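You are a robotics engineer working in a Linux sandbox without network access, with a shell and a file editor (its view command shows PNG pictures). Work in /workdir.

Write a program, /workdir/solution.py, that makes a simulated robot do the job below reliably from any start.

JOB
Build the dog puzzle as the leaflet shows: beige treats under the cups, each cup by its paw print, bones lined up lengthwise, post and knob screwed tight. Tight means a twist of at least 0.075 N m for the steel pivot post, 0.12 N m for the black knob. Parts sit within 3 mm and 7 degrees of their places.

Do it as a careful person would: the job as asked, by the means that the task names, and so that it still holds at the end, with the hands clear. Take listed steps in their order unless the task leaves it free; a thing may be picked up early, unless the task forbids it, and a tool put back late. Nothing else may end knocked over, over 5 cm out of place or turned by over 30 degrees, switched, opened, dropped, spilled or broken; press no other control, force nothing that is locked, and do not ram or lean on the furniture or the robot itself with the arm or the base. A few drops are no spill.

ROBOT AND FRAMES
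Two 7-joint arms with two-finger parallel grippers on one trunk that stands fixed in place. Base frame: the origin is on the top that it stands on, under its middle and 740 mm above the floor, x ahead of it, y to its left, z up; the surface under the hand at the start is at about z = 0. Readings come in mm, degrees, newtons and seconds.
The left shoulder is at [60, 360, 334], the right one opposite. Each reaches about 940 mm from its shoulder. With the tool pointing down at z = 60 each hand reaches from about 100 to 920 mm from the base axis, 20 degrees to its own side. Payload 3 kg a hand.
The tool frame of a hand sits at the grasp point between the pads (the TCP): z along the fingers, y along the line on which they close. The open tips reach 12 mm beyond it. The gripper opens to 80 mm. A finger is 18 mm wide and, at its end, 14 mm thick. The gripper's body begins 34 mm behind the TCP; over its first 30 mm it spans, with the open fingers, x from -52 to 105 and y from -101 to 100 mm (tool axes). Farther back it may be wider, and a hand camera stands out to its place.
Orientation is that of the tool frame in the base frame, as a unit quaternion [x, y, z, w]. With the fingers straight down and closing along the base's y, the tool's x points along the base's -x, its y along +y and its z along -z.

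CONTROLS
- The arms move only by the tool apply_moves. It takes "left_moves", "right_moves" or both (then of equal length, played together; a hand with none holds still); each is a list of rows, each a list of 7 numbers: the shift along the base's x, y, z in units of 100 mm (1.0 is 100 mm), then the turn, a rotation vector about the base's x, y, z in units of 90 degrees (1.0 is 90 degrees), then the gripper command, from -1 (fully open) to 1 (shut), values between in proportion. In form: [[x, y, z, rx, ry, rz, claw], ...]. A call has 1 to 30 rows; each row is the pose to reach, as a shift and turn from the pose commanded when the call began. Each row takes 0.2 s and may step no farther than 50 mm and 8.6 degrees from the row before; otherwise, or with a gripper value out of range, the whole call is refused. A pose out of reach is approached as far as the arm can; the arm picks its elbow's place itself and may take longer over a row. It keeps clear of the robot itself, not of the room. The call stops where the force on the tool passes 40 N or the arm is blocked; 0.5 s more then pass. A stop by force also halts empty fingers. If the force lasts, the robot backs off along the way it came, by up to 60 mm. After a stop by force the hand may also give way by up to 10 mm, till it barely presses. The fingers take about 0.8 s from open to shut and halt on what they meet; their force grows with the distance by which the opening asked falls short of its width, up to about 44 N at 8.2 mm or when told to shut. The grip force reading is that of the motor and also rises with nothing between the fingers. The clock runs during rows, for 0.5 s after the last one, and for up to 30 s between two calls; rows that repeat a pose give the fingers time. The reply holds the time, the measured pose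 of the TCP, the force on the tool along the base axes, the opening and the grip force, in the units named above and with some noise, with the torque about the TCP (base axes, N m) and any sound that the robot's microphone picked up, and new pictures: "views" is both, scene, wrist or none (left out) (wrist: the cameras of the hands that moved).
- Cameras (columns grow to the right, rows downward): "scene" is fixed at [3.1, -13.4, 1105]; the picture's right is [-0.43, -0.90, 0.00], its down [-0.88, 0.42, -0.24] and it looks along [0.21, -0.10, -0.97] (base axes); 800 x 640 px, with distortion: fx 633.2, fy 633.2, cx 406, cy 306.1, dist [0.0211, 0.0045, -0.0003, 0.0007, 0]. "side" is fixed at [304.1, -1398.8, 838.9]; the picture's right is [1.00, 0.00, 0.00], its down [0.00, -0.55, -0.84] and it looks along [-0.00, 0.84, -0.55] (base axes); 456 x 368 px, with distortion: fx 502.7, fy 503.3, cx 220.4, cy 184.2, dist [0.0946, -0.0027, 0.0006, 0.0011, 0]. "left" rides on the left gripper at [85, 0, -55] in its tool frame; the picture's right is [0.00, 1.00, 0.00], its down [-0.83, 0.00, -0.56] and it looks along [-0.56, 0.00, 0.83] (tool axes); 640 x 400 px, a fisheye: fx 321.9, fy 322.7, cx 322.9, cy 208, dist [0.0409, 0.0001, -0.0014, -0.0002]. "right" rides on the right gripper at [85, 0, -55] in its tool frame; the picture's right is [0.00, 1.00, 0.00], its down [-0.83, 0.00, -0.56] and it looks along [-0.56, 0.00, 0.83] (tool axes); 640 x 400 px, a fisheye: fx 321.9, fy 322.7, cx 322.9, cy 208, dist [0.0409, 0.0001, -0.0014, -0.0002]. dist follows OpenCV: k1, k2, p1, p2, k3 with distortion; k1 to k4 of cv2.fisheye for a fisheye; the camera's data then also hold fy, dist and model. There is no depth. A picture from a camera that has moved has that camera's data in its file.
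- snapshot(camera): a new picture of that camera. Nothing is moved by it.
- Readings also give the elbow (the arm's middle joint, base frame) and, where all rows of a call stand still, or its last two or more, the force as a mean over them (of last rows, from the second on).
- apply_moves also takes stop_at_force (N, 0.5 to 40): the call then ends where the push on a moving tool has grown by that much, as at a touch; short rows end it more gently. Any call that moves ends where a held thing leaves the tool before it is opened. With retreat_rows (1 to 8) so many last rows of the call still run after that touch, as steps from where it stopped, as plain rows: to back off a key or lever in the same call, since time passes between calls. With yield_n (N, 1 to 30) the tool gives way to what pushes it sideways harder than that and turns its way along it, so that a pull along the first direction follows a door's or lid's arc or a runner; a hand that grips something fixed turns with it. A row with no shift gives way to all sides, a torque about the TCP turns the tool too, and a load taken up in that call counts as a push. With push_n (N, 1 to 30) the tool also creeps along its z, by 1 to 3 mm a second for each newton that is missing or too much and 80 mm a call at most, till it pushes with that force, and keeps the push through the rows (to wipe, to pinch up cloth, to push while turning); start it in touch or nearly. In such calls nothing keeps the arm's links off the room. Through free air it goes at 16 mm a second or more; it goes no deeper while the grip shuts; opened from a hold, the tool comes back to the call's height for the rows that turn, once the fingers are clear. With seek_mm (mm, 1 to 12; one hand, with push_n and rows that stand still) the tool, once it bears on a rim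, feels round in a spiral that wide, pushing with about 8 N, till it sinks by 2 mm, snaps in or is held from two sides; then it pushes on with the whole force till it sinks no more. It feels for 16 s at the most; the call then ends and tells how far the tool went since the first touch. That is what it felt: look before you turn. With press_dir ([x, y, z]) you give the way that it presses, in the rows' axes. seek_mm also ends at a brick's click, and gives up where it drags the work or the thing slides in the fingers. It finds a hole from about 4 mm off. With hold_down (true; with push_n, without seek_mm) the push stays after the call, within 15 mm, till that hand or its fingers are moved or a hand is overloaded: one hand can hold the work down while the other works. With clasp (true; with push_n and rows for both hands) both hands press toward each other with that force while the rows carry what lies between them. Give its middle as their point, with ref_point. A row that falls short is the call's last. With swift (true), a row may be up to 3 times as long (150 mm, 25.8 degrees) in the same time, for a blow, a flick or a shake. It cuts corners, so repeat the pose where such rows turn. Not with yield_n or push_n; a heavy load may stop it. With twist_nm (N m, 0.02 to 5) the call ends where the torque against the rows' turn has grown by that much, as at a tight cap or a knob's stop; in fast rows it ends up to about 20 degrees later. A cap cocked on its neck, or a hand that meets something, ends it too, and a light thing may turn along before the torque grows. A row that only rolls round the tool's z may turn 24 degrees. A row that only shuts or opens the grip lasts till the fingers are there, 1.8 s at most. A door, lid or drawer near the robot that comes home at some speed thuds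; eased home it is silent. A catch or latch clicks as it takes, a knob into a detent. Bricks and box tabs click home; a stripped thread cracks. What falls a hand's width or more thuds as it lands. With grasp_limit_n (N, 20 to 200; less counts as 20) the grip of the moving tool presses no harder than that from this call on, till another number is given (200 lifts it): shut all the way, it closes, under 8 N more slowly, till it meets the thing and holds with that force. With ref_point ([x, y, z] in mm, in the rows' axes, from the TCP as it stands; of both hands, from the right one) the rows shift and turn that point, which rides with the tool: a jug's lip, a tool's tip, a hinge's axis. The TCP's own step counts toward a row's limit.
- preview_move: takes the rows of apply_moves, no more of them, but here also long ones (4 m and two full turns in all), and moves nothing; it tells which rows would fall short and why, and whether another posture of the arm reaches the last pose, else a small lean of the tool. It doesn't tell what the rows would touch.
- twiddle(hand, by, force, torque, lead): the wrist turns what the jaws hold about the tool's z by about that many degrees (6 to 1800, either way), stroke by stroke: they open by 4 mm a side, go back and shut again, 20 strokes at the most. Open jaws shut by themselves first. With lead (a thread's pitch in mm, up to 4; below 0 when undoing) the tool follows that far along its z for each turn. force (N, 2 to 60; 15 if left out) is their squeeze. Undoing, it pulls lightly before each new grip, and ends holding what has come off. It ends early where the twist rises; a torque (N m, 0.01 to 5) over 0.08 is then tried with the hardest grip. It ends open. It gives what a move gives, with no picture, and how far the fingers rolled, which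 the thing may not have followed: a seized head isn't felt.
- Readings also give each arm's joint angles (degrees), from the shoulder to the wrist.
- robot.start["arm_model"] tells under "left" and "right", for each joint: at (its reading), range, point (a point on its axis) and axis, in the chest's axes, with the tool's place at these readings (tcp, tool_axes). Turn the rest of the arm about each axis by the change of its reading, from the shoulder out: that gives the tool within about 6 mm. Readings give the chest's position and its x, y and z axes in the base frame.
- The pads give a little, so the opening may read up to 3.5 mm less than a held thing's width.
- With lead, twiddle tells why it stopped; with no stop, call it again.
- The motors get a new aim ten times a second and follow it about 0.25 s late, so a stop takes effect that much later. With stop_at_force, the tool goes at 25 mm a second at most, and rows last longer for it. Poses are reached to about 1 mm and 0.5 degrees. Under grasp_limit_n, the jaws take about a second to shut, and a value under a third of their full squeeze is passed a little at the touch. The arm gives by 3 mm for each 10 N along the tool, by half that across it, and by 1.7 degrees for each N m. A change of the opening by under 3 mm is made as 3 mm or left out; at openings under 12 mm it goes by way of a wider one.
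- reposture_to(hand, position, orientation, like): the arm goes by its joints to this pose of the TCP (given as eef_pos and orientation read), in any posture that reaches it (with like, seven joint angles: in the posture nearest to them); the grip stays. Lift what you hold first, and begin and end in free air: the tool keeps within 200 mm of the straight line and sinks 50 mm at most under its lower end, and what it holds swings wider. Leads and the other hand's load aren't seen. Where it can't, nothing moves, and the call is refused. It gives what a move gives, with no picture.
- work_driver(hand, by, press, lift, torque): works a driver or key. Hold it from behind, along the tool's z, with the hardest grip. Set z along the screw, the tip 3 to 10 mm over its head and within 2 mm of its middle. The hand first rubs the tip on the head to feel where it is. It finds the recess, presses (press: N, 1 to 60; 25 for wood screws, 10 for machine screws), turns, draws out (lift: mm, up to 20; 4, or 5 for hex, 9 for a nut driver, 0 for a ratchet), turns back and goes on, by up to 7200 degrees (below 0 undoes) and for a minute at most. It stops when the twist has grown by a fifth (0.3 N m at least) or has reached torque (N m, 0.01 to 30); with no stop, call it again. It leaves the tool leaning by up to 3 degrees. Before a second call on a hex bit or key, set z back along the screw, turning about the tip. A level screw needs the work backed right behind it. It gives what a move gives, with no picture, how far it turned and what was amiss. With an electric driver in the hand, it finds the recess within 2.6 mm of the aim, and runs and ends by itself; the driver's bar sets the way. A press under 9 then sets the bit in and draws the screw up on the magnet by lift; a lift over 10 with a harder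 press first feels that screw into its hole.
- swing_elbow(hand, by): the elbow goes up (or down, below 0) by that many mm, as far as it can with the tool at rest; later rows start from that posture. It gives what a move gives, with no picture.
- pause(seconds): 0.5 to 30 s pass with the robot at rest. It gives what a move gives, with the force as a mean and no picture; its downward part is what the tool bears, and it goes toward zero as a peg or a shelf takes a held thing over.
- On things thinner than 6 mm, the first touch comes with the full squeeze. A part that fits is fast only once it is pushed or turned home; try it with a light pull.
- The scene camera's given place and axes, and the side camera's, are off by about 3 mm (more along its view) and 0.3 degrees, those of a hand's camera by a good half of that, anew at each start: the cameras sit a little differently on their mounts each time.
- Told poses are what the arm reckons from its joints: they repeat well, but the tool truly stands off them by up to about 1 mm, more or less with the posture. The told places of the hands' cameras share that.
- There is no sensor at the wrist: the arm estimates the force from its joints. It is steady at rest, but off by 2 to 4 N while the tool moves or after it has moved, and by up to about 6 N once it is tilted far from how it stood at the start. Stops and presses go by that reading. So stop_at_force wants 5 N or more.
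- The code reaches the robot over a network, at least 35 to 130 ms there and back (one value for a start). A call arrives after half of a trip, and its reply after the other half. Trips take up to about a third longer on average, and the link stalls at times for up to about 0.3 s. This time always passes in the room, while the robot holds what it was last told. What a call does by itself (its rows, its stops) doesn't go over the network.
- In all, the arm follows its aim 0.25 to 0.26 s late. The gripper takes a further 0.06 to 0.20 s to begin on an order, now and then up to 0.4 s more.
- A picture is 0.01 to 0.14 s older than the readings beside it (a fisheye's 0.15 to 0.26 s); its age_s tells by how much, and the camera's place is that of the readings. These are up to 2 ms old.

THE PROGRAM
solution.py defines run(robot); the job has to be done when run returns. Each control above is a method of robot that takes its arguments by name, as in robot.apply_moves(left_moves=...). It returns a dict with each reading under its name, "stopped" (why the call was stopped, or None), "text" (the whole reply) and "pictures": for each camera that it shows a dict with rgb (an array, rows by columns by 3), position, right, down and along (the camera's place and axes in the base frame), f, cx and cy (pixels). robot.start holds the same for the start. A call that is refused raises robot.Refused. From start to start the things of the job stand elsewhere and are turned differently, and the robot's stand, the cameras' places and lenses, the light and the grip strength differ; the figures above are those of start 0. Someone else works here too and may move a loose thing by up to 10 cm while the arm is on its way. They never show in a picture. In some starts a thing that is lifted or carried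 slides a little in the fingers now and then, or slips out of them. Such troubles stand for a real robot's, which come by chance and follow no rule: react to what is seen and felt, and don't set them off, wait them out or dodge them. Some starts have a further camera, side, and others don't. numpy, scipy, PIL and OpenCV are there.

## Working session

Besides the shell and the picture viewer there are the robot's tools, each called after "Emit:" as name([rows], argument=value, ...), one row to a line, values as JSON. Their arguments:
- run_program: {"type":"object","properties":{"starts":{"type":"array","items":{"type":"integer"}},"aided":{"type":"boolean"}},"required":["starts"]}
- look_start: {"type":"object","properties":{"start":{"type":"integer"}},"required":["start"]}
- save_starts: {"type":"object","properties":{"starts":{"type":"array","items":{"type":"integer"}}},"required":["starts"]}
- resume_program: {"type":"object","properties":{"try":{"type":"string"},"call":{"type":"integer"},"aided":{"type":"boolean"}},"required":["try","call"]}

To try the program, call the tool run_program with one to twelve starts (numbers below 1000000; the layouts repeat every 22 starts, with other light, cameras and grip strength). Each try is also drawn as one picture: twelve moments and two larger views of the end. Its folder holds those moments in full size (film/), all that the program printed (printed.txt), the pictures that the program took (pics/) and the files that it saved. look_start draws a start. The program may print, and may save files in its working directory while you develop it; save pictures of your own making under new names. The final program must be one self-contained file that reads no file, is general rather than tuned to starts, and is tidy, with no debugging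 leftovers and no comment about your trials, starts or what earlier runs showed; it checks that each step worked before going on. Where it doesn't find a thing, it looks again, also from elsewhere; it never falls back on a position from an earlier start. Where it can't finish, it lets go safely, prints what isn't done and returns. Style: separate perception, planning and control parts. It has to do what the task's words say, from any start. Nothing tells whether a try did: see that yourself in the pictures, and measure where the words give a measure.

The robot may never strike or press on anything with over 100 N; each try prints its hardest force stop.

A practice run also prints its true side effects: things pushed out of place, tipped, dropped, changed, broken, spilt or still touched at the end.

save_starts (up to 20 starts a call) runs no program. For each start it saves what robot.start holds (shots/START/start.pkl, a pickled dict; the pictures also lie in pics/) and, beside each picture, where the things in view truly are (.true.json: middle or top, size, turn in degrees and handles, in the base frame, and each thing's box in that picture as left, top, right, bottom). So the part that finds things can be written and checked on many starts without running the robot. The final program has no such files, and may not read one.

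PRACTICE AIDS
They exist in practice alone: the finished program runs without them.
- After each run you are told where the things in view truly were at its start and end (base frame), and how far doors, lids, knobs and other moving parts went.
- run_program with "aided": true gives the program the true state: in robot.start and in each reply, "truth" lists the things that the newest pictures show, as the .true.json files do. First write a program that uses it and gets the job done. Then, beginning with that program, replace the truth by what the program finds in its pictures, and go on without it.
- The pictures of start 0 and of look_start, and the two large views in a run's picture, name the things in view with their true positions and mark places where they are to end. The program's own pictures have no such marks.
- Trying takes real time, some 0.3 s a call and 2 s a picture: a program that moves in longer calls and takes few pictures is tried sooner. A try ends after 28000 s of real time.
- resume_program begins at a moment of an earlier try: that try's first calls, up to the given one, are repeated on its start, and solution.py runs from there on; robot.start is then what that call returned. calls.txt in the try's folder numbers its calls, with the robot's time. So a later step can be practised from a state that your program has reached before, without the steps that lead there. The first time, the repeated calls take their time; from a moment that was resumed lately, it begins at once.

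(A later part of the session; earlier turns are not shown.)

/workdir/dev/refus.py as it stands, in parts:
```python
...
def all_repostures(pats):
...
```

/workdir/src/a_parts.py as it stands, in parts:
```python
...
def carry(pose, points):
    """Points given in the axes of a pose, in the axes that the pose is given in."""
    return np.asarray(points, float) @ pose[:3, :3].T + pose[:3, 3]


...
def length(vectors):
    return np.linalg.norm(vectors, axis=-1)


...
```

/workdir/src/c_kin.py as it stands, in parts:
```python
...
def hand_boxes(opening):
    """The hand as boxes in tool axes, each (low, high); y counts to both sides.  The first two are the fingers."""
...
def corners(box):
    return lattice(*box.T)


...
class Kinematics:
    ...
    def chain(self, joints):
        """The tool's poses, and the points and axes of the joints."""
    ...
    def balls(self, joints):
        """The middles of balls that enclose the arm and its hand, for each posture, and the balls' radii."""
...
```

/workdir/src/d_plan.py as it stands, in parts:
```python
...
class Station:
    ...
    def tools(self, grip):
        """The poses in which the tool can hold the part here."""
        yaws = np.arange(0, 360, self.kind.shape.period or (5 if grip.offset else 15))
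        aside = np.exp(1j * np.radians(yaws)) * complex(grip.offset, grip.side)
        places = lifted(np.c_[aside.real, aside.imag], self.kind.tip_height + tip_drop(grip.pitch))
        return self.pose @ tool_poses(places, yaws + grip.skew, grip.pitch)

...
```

```bash
cd /workdir && python3 - <<'EOF' | cut -c1-170
import sys; sys.path.insert(0,'dev')
from refus import *
A=all_repostures(['02','03'])
def feat(a,q):
    K=a['K']; tools,pts,ax=K.chain(q[None]); t=tools[0]
    body=carry(t,np.vstack([corners(b)*(1,s,1) for b in hand_boxes(a['w'])[2:7] for s in(1,-1)]))
    r=length(body[:,:2]-K.shoulder[:2]); m,rad=K.balls(q); m=m[0]
    rb=length(m[8:,:2]-K.shoulder[:2])-rad[8:]
    return f"handr {r.min():.0f}@{body[r.argmin(),2]:.0f} ballr {rb.min():.0f}@{m[8+rb.argmin(),2]:.0f}#{8+rb.argmin()} wrist-sh {length(pts[0,4]-K.shoulder):.0f} elbz {pts[0,3,2]:.0f}"
seen=set()
for a in sorted(A,key=lambda a:-a['q1'][3]):
    key=(a['ok'],tuple((a['q1'][:6]/4).round()))
    if (a['q1'][3]>162 or not a['ok']) and key not in seen:
        seen.add(key); print(a['run'][:3],a['run'][9:],a['n'],'ok ' if a['ok'] else 'REF',a['q0'].round().astype(int) if not a['ok'] and a['q1'][3]<166 else '',a['q1'].round().astype(int),f"{a['q1'][3]:.1f}",feat(a,a['q1']))
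EOF
```

```text
031 143 239 REF  [-144   53  109  171  -56   93   13] 171.4 handr 118@186 ballr 83@454#17 wrist-sh 228 elbz 546
031 143 237 REF  [-134   48   93  170  -65   85   17] 170.5 handr 118@136 ballr 101@372#18 wrist-sh 233 elbz 547
024 26 61 ok   [-55  -4  -1 170   3  59   1] 170.4 handr 102@199 ballr -2@655#9 wrist-sh 233 elbz 655
031 131 205 REF  [-156   58  107  170  -63   92    7] 169.7 handr 137@186 ballr 93@444#17 wrist-sh 237 elbz 524
030 124 268 ok   [-40 -16  -8 169  46  50  34] 169.3 handr 174@186 ballr -47@660#9 wrist-sh 240 elbz 660
031 131 203 REF  [-148   54   93  169  -73   86   11] 169.0 handr 137@136 ballr 106@367#18 wrist-sh 241 elbz 522
030 116 318 ok   [ 43 -25   2 169 -29  59 -35] 168.7 handr 169@222 ballr -52@701#11 wrist-sh 243 elbz 655
030 117 213 ok   [  -4  -38   57  168   69   46 -103] 168.5 handr 222@270 ballr 67@640#8 wrist-sh 244 elbz 611
023 4 174 ok   [ 30 -15   1 168 -10  71  -7] 168.4 handr 118@251 ballr -57@660#9 wrist-sh 244 elbz 660
024 26 226 ok   [ 23 -15   1 168  -5  72  -3] 168.3 handr 115@251 ballr -58@661#9 wrist-sh 245 elbz 661
031 139 214 ok   [  -5  -37   58  168   70   46 -104] 168.3 handr 223@267 ballr 64@641#8 wrist-sh 245 elbz 613
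031 131 248 REF  [  30  -12  -82  168  137  -18 -173] 168.3 handr 106@197 ballr 14@657#10 wrist-sh 245 elbz 645
031 131 215 REF  [-159   48   92  168  -64   85   17] 168.2 handr 132@136 ballr 114@373#18 wrist-sh 246 elbz 549
031 133 343 ok   [ 41 -26   1 168 -19  57 -30] 168.0 handr 188@222 ballr -55@702#11 wrist-sh 247 elbz 655
031 131 230 REF  [ 31 -11 -83 168 140 -18   5] 167.8 handr 106@197 ballr 15@657#10 wrist-sh 248 elbz 646
031 143 253 REF  [-127  -15   85  168 -131  -20 -122] 167.8 handr 105@197 ballr 21@655#8 wrist-sh 248 elbz 641
031 143 265 REF  [  77  -15  -85  168  131  -20 -174] 167.8 handr 105@197 ballr 21@655#10 wrist-sh 248 elbz 641
024 9 258 ok   [ 41 -24   1 168 -14  49 -32] 167.7 handr 213@245 ballr -44@702#11 wrist-sh 248 elbz 657
030 121 200 ok   [  78  -16  -86  168  130  -21 -172] 167.7 handr 108@197 ballr 22@655#10 wrist-sh 249 elbz 640
030 117 187 REF  [-150   64  100  167  -54   99   33] 167.5 handr 106@244 ballr 106@248#27 wrist-sh 250 elbz 484
031 131 243 REF  [   3  -22  -55  167  143  -31 -181] 167.4 handr 106@247 ballr -11@662#10 wrist-sh 250 elbz 645
030 117 212 ok   [ -1 -48  49 167  61  57 -97] 167.3 handr 222@320 ballr 95@551#13 wrist-sh 250 elbz 586
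031 139 188 ok   [-149   62  100  167  -52   97   32] 167.3 handr 107@244 ballr 107@248#27 wrist-sh 251 elbz 493
031 131 233 REF  [  1 -21 -54 167 145 -30  -3] 167.0 handr 106@247 ballr -18@663#10 wrist-sh 252 elbz 647
031 136 193 ok   [ 24 -14   1 167  -5  71  -4] 167.0 handr 122@251 ballr -54@660#9 wrist-sh 252 elbz 660
031 124 263 ok   [-42  -4  -3 167  56  45  23] 167.0 handr 175@139 ballr 2@655#9 wrist-sh 252 elbz 655
024 19 208 ok   [ 21  60 -87 167  75 104 -13] 166.9 handr 110@134 ballr 120@144#23 wrist-sh 253 elbz 488
023 4 173 ok   [ 30 -25   1 167  -9  82  -9] 166.9 handr 118@301 ballr -52@703#11 wrist-sh 253 elbz 655
030 124 261 ok   [-42  -3  -3 167  57  45  22] 166.8 handr 175@136 ballr 6@654#9 wrist-sh 253 elbz 654
030 117 192 REF  [-144   62   87  167  -63   93   35] 166.8 handr 106@194 ballr 106@198#27 wrist-sh 253 elbz 477
024 12 46 ok   [-160   53  105  167  -49   84   29] 166.7 handr 128@235 ballr 109@458#17 wrist-sh 254 elbz 542
024 26 225 ok   [ 23 -25   1 167  -4  83  -4] 166.7 handr 115@301 ballr -53@703#11 wrist-sh 254 elbz 655
031 139 186 REF  [-143   60   87  167  -62   91   34] 166.7 handr 107@194 ballr 107@198#27 wrist-sh 254 elbz 486
031 141 237 ok   [ 43 -22   1 167 -13  48 -30] 166.6 handr 217@242 ballr -32@703#11 wrist-sh 255 elbz 658
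030 123 192 ok   [-44  -4   0 167   0  55   0] 166.6 handr 141@194 ballr 2@655#9 wrist-sh 255 elbz 655
030 127 338 ok   [-18 -56  55 166  44  71 -28] 166.5 handr 173@275 ballr 116@500#14 wrist-sh 255 elbz 552
029 12 45 ok   [-45  -3   2 166  -9  55  -5] 166.5 handr 140@193 ballr 3@654#9 wrist-sh 255 elbz 654
023 2 207 ok   [ 43 -20   2 166 -29  65 -27] 166.3 handr 166@216 ballr -27@659#9 wrist-sh 256 elbz 659
031 153 300 ok   [-45 -14  -8 166  35  57  29] 166.3 handr 173@189 ballr -49@661#9 wrist-sh 257 elbz 661
031 124 356 ok   [ 27 -31   0 166   2  53   8] 166.2 handr 194@275 ballr -42@649#12 wrist-sh 257 elbz 647
024 12 47 REF  [-151   49   90  166  -58   76   32] 166.2 handr 128@185 ballr 126@193#27 wrist-sh 257 elbz 540
031 133 217 ok   [  1  60 -87 166  74 103 -13] 166.2 handr 114@134 ballr 124@144#23 wrist-sh 257 elbz 490
031 131 234 ok   [-63 -34  -2 166  37  22  57] 166.1 handr 259@340 ballr -55@650#12 wrist-sh 257 elbz 642
023 2 309 ok   [ 44 -21   1 166 -28  66 -27] 166.1 handr 166@221 ballr -29@703#11 wrist-sh 258 elbz 658
029 9 181 ok   [ 26 -13   1 166  -9  71  -6] 165.9 handr 131@251 ballr -48@661#9 wrist-sh 259 elbz 661
030 125 210 ok   [ 45  46 -90 166  65  85 -14] 165.8 handr 142@136 ballr 147@593#8 wrist-sh 259 elbz 553
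029 4 180 ok   [ 24 -24   1 166  -4  83  -4] 165.8 handr 120@301 ballr -46@704#11 wrist-sh 259 elbz 656
030 126 206 ok   [-87 -12  -7 166  16  69  12] 165.8 handr 147@249 ballr -43@660#9 wrist-sh 259 elbz 660
023 3 336 ok   [ 36 -31   0 166   1  53   5] 165.7 handr 199@275 ballr -37@650#12 wrist-sh 260 elbz 648
030 116 269 ok   [ 46 -19   2 165 -32  63 -30] 165.5 handr 173@216 ballr -34@659#9 wrist-sh 261 elbz 659
023 5 345 ok   [ 42 -32   0 165  -1  63  -3] 165.4 handr 177@289 ballr -45@651#12 wrist-sh 261 elbz 646
030 130 76 ok   [  34  -15   -2  165   53   27 -107] 165.2 handr 246@258 ballr -55@661#9 wrist-sh 262 elbz 661
030 126 269 ok   [-42  -2  -4 165  41  49  18] 165.2 handr 170@136 ballr 10@653#9 wrist-sh 262 elbz 653
031 153 293 ok   [-46  -3  -4 165  43  49  20] 165.1 handr 172@139 ballr 7@654#9 wrist-sh 263 elbz 654
024 9 181 ok   [ 23 -12   0 165  -5  72  -3] 165.1 handr 133@251 ballr -44@660#9 wrist-sh 263 elbz 660
030 126 199 ok   [-90  -1  -3 165  20  59   8] 165.1 handr 148@200 ballr 19@651#9 wrist-sh 263 elbz 651
024 9 266 ok   [ 41 -32   2 165 -11  60 -35] 165.1 handr 212@295 ballr -43@651#12 wrist-sh 263 elbz 646
030 116 189 ok   [-96  -1  -3 165  21  59   8] 165.1 handr 150@200 ballr 19@651#9 wrist-sh 263 elbz 651
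031 146 324 ok   [ 36 -21   1 165 -25  53 -39] 165.1 handr 203@222 ballr -30@704#11 wrist-sh 263 elbz 658
031 138 272 ok   [ 51  58 -89 165  74  97 -11] 165.0 handr 140@139 ballr 149@153#23 wrist-sh 264 elbz 499
030 125 301 ok   [ 35 -20   1 165  -4  42 -20] 164.7 handr 223@233 ballr -31@659#9 wrist-sh 265 elbz 659
031 153 274 ok   [  39    1    4  165    0   15 -137] 164.7 handr 275@196 ballr 27@649#9 wrist-sh 266 elbz 649
023 2 251 ok   [-24  -1  -1 165 -93  34 -27] 164.7 handr 203@166 ballr 17@652#9 wrist-sh 266 elbz 652
029 9 180 ok   [ 26 -22   1 164  -8  82  -8] 164.4 handr 131@301 ballr -36@705#11 wrist-sh 267 elbz 658
024 26 377 ok   [ 12 -17  -1 164  29  72  22] 164.4 handr 160@217 ballr -46@660#9 wrist-sh 267 elbz 660
024 26 333 ok   [ 28 -12  17 164  -2  34 -35] 164.4 handr 245@200 ballr -35@660#9 wrist-sh 267 elbz 660
030 116 196 ok   [-92 -24 -10 164  14  81  18] 164.4 handr 149@310 ballr -31@705#11 wrist-sh 267 elbz 656
030 111 319 ok   [ 44 -21   1 164 -21  63 -25] 164.3 handr 193@222 ballr -28@705#11 wrist-sh 268 elbz 659
030 123 69 ok   [ 79   1  -2 164   0  15 -57] 164.3 handr 260@196 ballr 28@649#9 wrist-sh 268 elbz 649
031 131 249 ok   [  10  -21  -11  164  155  -27 -139] 164.3 handr 105@249 ballr -19@704#11 wrist-sh 268 elbz 658
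030 125 79 ok   [ 20  -7  -1 164   1  31   2] 164.3 handr 228@177 ballr -18@658#9 wrist-sh 268 elbz 658
023 2 206 ok   [ 44 -29   2 164 -26  75 -32] 164.2 handr 166@266 ballr -43@706#11 wrist-sh 268 elbz 651
030 111 93 ok   [ 55 -12   0 164   0  36   0] 164.2 handr 228@201 ballr -48@660#9 wrist-sh 268 elbz 660
023 2 108 ok   [ 57  -6   0 164  -2  67  -1] 164.2 handr 140@228 ballr -11@657#9 wrist-sh 268 elbz 657
031 136 294 ok   [ 29  -2  14 164 -11  24 -28] 164.2 handr 245@153 ballr 12@653#9 wrist-sh 268 elbz 653
023 3 244 ok   [-26  -2  -4 164  48  40  27] 164.2 handr 197@136 ballr 11@653#9 wrist-sh 268 elbz 653
031 141 180 ok   [ 26 -22   1 164  -8  82  -7] 164.1 handr 132@301 ballr -34@705#11 wrist-sh 269 elbz 658
031 150 248 ok   [ 52 -16   0 164   0  32 -26] 164.1 handr 251@259 ballr -54@661#9 wrist-sh 269 elbz 661
030 111 68 ok   [  57   -1   -4  164    2   25 -174] 164.0 handr 280@148 ballr 16@652#9 wrist-sh 270 elbz 652
031 143 83 ok   [   8   -9    4  164  -17   46 -199] 164.0 handr 228@163 ballr -25@659#9 wrist-sh 270 elbz 659
029 12 246 ok   [ 16 -15  -2 164  25  57  26] 163.9 handr 198@198 ballr -56@661#9 wrist-sh 270 elbz 661
023 2 70 ok   [ 62  -1  -6 164   4  25   8] 163.9 handr 227@149 ballr 16@652#9 wrist-sh 270 elbz 652
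024 9 351 ok   [ 14 -18  -1 164  27  67  25] 163.9 handr 179@218 ballr -39@660#9 wrist-sh 270 elbz 660
030 121 84 ok   [   4   -9   -4  164   16   47 -162] 163.9 handr 231@163 ballr -25@659#9 wrist-sh 270 elbz 659
024 26 170 ok   [-72  -9   0 164   1  56   1] 163.9 handr 171@214 ballr -27@659#9 wrist-sh 270 elbz 659
023 3 217 ok   [ 43 -14   1 164  -3  38 -13] 163.7 handr 228@212 ballr -57@661#9 wrist-sh 271 elbz 661
031 150 152 ok   [  52  -18    0  164    0   34 -101] 163.6 handr 250@218 ballr -43@660#9 wrist-sh 271 elbz 660
024 9 180 ok   [ 23 -21   1 164  -5  82  -4] 163.6 handr 133@301 ballr -31@706#11 wrist-sh 271 elbz 659
031 131 237 ok   [  2 -20  -6 164 161 -26  33] 163.6 handr 152@280 ballr -27@659#9 wrist-sh 271 elbz 659
030 125 87 ok   [ 19 -17   0 164   1  41   2] 163.6 handr 228@226 ballr -45@660#9 wrist-sh 272 elbz 660
029 4 336 ok   [ 14 -16  -1 164  29  72  22] 163.5 handr 165@217 ballr -51@660#9 wrist-sh 272 elbz 660
030 126 105 ok   [ 80  -6   0 164   3  67   2] 163.5 handr 143@228 ballr -8@657#9 wrist-sh 272 elbz 657
029 12 301 ok   [ 15 -19  -1 164  24  61  28] 163.5 handr 197@219 ballr -35@660#9 wrist-sh 272 elbz 660
031 153 85 ok   [ 23  -7   1 164  -1  31  -4] 163.5 handr 231@178 ballr -17@658#9 wrist-sh 272 elbz 658
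029 9 287 ok   [ 43  -9   1 163   0  26 -26] 163.5 handr 257@185 ballr -29@659#9 wrist-sh 272 elbz 659
031 131 85 ok   [  26   -7   -2  163    2   31 -173] 163.5 handr 283@177 ballr -16@658#9 wrist-sh 272 elbz 658
031 138 283 ok   [ 47 -27   2 163 -29  72 -34] 163.5 handr 175@263 ballr -54@707#11 wrist-sh 272 elbz 653
030 124 190 ok   [-52  -1   0 163  -2  56  -1] 163.5 handr 157@194 ballr 15@652#9 wrist-sh 272 elbz 652
023 2 346 ok   [ 28 -30   0 163  -1  70  -2] 163.5 handr 167@301 ballr -36@706#11 wrist-sh 272 elbz 649
023 5 193 ok   [ 76  76 -94 163  54 103 -49] 163.4 handr 122@244 ballr 115@248#27 wrist-sh 273 elbz 415
030 124 197 ok   [-50 -12  -2 163  -2  67  -1] 163.4 handr 157@244 ballr -45@660#9 wrist-sh 273 elbz 660
030 117 209 REF [-70  14  41 158 155 -30  14] [-37 -12  49 163 112   8 -45] 163.3 handr 235@195 ballr -21@663#8 wrist-sh 273 elbz 654
024 9 308 ok   [ 43   1   1 163   0  15 -26] 163.3 handr 256@182 ballr 31@648#9 wrist-sh 273 elbz 648
023 3 70 ok   [ 60  -2  -9 163  17  33  21] 163.2 handr 230@163 ballr 12@652#9 wrist-sh 274 elbz 652
029 9 23 ok   [-33  -2   1 163  -1  35  -1] 163.2 handr 212@163 ballr 11@653#9 wrist-sh 274 elbz 653
031 136 119 ok   [-38  -7  -1 163   1  31   5] 163.2 handr 232@178 ballr -15@657#9 wrist-sh 274 elbz 657
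030 116 84 ok   [ 38  -7  -1 163   1  31   5] 163.2 handr 233@178 ballr -15@657#9 wrist-sh 274 elbz 657
024 9 236 REF [ -22   63  119  134  -42  102 -141] [ -35   69   98  163  -65   84 -136] 163.2 handr 227@205 ballr 134@397#18 wrist-sh 274 elbz 456
030 126 112 ok   [ 77 -16   2 163   3  77   2] 163.1 handr 142@278 ballr -52@661#9 wrist-sh 274 elbz 661
029 4 119 ok   [-38  -7  -1 163   1  32   5] 163.1 handr 233@178 ballr -15@657#9 wrist-sh 274 elbz 657
023 5 69 ok   [  59  -12  -11  163   15   40 -144] 163.1 handr 241@184 ballr -38@660#9 wrist-sh 274 elbz 660
024 9 23 ok   [-33  -2   1 163  -1  35  -1] 163.0 handr 213@163 ballr 12@653#9 wrist-sh 275 elbz 653
031 153 384 ok   [ 31 -29   0 163  -1  62  -3] 163.0 handr 191@289 ballr -43@707#11 wrist-sh 275 elbz 651
030 123 335 ok   [ 33 -27   0 163   1  52   6] 163.0 handr 215@275 ballr -53@708#11 wrist-sh 275 elbz 653
030 126 327 ok   [ 45 -20   1 163 -15  65 -18] 163.0 handr 186@271 ballr -31@659#9 wrist-sh 275 elbz 659
030 121 83 ok   [   3  -18   -4  163   13   57 -159] 163.0 handr 231@213 ballr -39@660#9 wrist-sh 275 elbz 660
023 5 194 ok   [ 72  75 -83 163  64  99 -49] 162.9 handr 122@194 ballr 115@198#27 wrist-sh 276 elbz 404
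031 141 310 ok   [ 45 -18   0 163   1  43   5] 162.9 handr 228@234 ballr -41@660#9 wrist-sh 276 elbz 660
024 9 234 REF [ -22   64  113  139  -46   97 -141] [ -31   68   87  163  -74   79 -134] 162.8 handr 227@155 ballr 140@352#18 wrist-sh 276 elbz 447
030 126 144 ok   [  0  -8   0 163   0  41   0] 162.8 handr 216@192 ballr -21@658#9 wrist-sh 276 elbz 658
030 127 194 ok   [ 51  57 -86 163  59  88 -33] 162.8 handr 131@194 ballr 131@198#27 wrist-sh 276 elbz 502
030 117 228 ok   [ 53 -11   0 163   0  28 -14] 162.8 handr 256@243 ballr -39@660#9 wrist-sh 276 elbz 660
023 3 302 ok   [ 44 -19   1 163 -22  54 -34] 162.7 handr 217@222 ballr -35@660#9 wrist-sh 277 elbz 660
030 127 256 ok   [ 42 -18   1 163 -22  61 -26] 162.7 handr 203@217 ballr -41@660#9 wrist-sh 277 elbz 660
023 3 85 ok   [ 34  -6  -1 163   1  32   3] 162.7 handr 236@178 ballr -13@657#9 wrist-sh 277 elbz 657
023 5 85 ok   [ 31  -8   0 163   0  41   1] 162.7 handr 216@192 ballr -21@658#9 wrist-sh 277 elbz 658
029 19 355 ok   [ 37 -28   0 163  -1  62  -2] 162.6 handr 193@289 ballr -45@707#11 wrist-sh 277 elbz 651
023 5 70 ok   [  59   -1  -10  163   24   31 -152] 162.6 handr 241@134 ballr 16@651#9 wrist-sh 277 elbz 651
030 127 304 ok   [ 42 -19   1 163 -22  62 -26] 162.6 handr 202@222 ballr -36@660#9 wrist-sh 277 elbz 660
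031 146 323 ok   [ 37 -29   1 163 -21  62 -43] 162.6 handr 203@272 ballr -40@707#11 wrist-sh 277 elbz 650
030 125 138 ok   [  7  -6   1 163  -1  32  -5] 162.6 handr 236@178 ballr -12@657#9 wrist-sh 277 elbz 657
023 3 193 ok   [-49  -1  -2 163  10  56   5] 162.6 handr 162@194 ballr 18@651#9 wrist-sh 277 elbz 651
023 3 192 ok   [-49 -11  -2 163   8  66   7] 162.6 handr 162@244 ballr -39@660#9 wrist-sh 278 elbz 660
030 125 54 ok   [ 74  -2  -6 163  23  41  19] 162.5 handr 221@176 ballr 13@652#9 wrist-sh 278 elbz 652
029 12 230 ok   [ 42 -18   1 163 -21  54 -32] 162.5 handr 219@217 ballr -41@660#9 wrist-sh 278 elbz 660
030 123 242 ok   [-31  -1  -5 163  42  43  24] 162.5 handr 203@136 ballr 17@652#9 wrist-sh 278 elbz 652
031 141 136 ok   [-51  -8   1 162  -3  56  -3] 162.5 handr 177@214 ballr -20@658#9 wrist-sh 278 elbz 658
030 121 92 ok   [   3  -18   -4  162   13   57 -159] 162.5 handr 233@213 ballr -42@660#9 wrist-sh 278 elbz 660
023 4 59 ok   [ -16   11  -51  162 -155  -26  -16] 162.4 handr 108@152 ballr 61@642#10 wrist-sh 278 elbz 634
030 126 363 ok   [ 38 -28   0 162  -2  70  -4] 162.4 handr 173@301 ballr -44@708#11 wrist-sh 278 elbz 651
030 125 347 ok   [ 42 -24   0 162   0  42 -48] 162.4 handr 268@253 ballr -50@708#11 wrist-sh 278 elbz 656
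030 117 73 ok   [ 23  -7   0 162   1  41   1] 162.3 handr 217@191 ballr -17@658#9 wrist-sh 279 elbz 658
030 127 95 ok   [ 53 -11   0 162   0  36  -1] 162.2 handr 238@201 ballr -37@660#9 wrist-sh 279 elbz 660
031 153 220 ok   [  93  -30  -58  162  -41   50 -189] 162.1 handr 257@210 ballr 30@653#10 wrist-sh 280 elbz 629
029 9 328 ok   [ 10 -15  -1 162  31  71  24] 162.1 handr 175@217 ballr -58@661#9 wrist-sh 280 elbz 661
030 130 77 ok   [  36   -4   -1  162   70   22 -124] 162.1 handr 246@208 ballr -0@655#9 wrist-sh 280 elbz 655
030 117 238 ok   [ 53  -1   1 162  -2  35  -3] 162.1 handr 217@163 ballr 15@652#9 wrist-sh 280 elbz 652
029 19 264 ok   [-34  -1  -5 162  35  45  21] 162.0 handr 205@136 ballr 17@651#9 wrist-sh 280 elbz 651
031 143 249 REF [-148   31  110  155  -64   95   13] [-137    8   98  162  -97   38  -54] 161.6 handr 252@202 ballr 18@656#10 wrist-sh 283 elbz 649
031 138 280 REF [ 51  28 -90 150  72  92  -9] [ 49  -7 -44 150  20  78 -19] 150.2 handr 218@266 ballr 2@655#9 wrist-sh 346 elbz 655
022 4 67 REF [  -7   12  -50  161 -155  -26  -17] [ -28   11    7  148  -85   14 -100] 148.3 handr 354@183 ballr 81@628#9 wrist-sh 356 elbz 628
031 153 201 REF [-92 -11  58 145 138 -26   1] [-19  -4  27 139  75  11 -68] 138.8 handr 418@295 ballr 4@655#9 wrist-sh 406 elbz 655
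031 153 210 REF [-85 -43  54 107 129 -28  10] [  4 -37  -2 135  44  11 -90] 134.7 handr 360@616 ballr -28@707#12 wrist-sh 426 elbz 637
031 153 203 REF [-89 -15  56 133 134 -27   5] [-18  -2  27 134  75   7 -68] 133.7 handr 450@321 ballr 11@653#9 wrist-sh 432 elbz 653
031 153 205 REF [-86 -19  54 122 130 -28   8] [-19  -1  26 123  73   8 -69] 123.3 handr 506@381 ballr 19@651#9 wrist-sh 482 elbz 651
031 153 207 REF [-86 -44  54 108 129 -28  10] [-15 -15  26 115  72   3 -65] 114.9 handr 487@615 ballr -42@665#8 wrist-sh 519 elbz 659
031 153 212 REF [-83 -47  55  96 124 -29  12] [-42 -46  28 111  87  -5 -40] 111.4 handr 250@910 ballr 85@731#13 wrist-sh 534 elbz 606
031 153 214 REF [-84 -52  55  83 126 -29  11] [-39 -46  26 101  84  -8 -40] 100.6 handr 183@982 ballr 69@879#20 wrist-sh 577 elbz 608
023 5 257 REF [  50   68   36   56  -30   43 -196] [ 71  26   0  96  -5  82 -10] 96.2 handr 498@307 ballr 152@583#9 wrist-sh 593 elbz 583
029 4 282 REF [  69   66    2   58  -10   34 -163] [72 35  0 84 -1 85 -2] 83.7 handr 543@288 ballr 190@544#9 wrist-sh 633 elbz 544
031 141 271 REF [  62   67   20   56  -42   42 -130] [71 36  0 82 -4 85 -9] 82.3 handr 546@289 ballr 192@541#9 wrist-sh 637 elbz 541
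024 26 320 REF [  68   66    3   57  -11   34 -163] [70 36  0 82  4 85  9] 81.9 handr 548@288 ballr 194@540#9 wrist-sh 638 elbz 540
024 9 294 REF [  60   67   22   57  -45   42 -130] [ 72  37   0  81  -7  85 -16] 80.5 handr 555@288 ballr 197@536#9 wrist-sh 642 elbz 536
029 9 273 REF [  62   67   19   56  -41   42 -131] [71 38  0 79 -4 87 -9] 79.1 handr 556@288 ballr 200@532#9 wrist-sh 646 elbz 532
020 9 74 REF [  58   73   23   42    0   81 -113] [  71   80    0   20   19   93 -125] 20.0 handr 671@152 ballr 265@307#9 wrist-sh 718 elbz 307
020 9 75 REF [  58   73   23   42    0   81 -113] [  63   84   45   20  -25   94 -118] 20.0 handr 668@146 ballr 265@269#8 wrist-sh 718 elbz 308
020 9 76 REF [  58   73   23   42    0   81 -113] [  74   80    0   20   15   97 -136] 20.0 handr 670@153 ballr 266@309#9 wrist-sh 718 elbz 309
020 9 77 REF [  58   73   23   42    0   81 -113] [  65   85   45   20  -28   99 -128] 20.0 handr 659@138 ballr 264@266#8 wrist-sh 718 elbz 306
```

```bash
cd /workdir && ls && wc -l src/*.py && ls runs 2>/dev/null | tail -5
```

```text
dev
mk.sh
pics
runs
shots
solution.py
src
start0
tmp
   287 src/a_parts.py
   444 src/b_see.py
   173 src/c_kin.py
   406 src/d_plan.py
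   183 src/e_control.py
   505 src/f_job.py
  1998 total
031_start143
031_start146
031_start150
031_start152
031_start153
```

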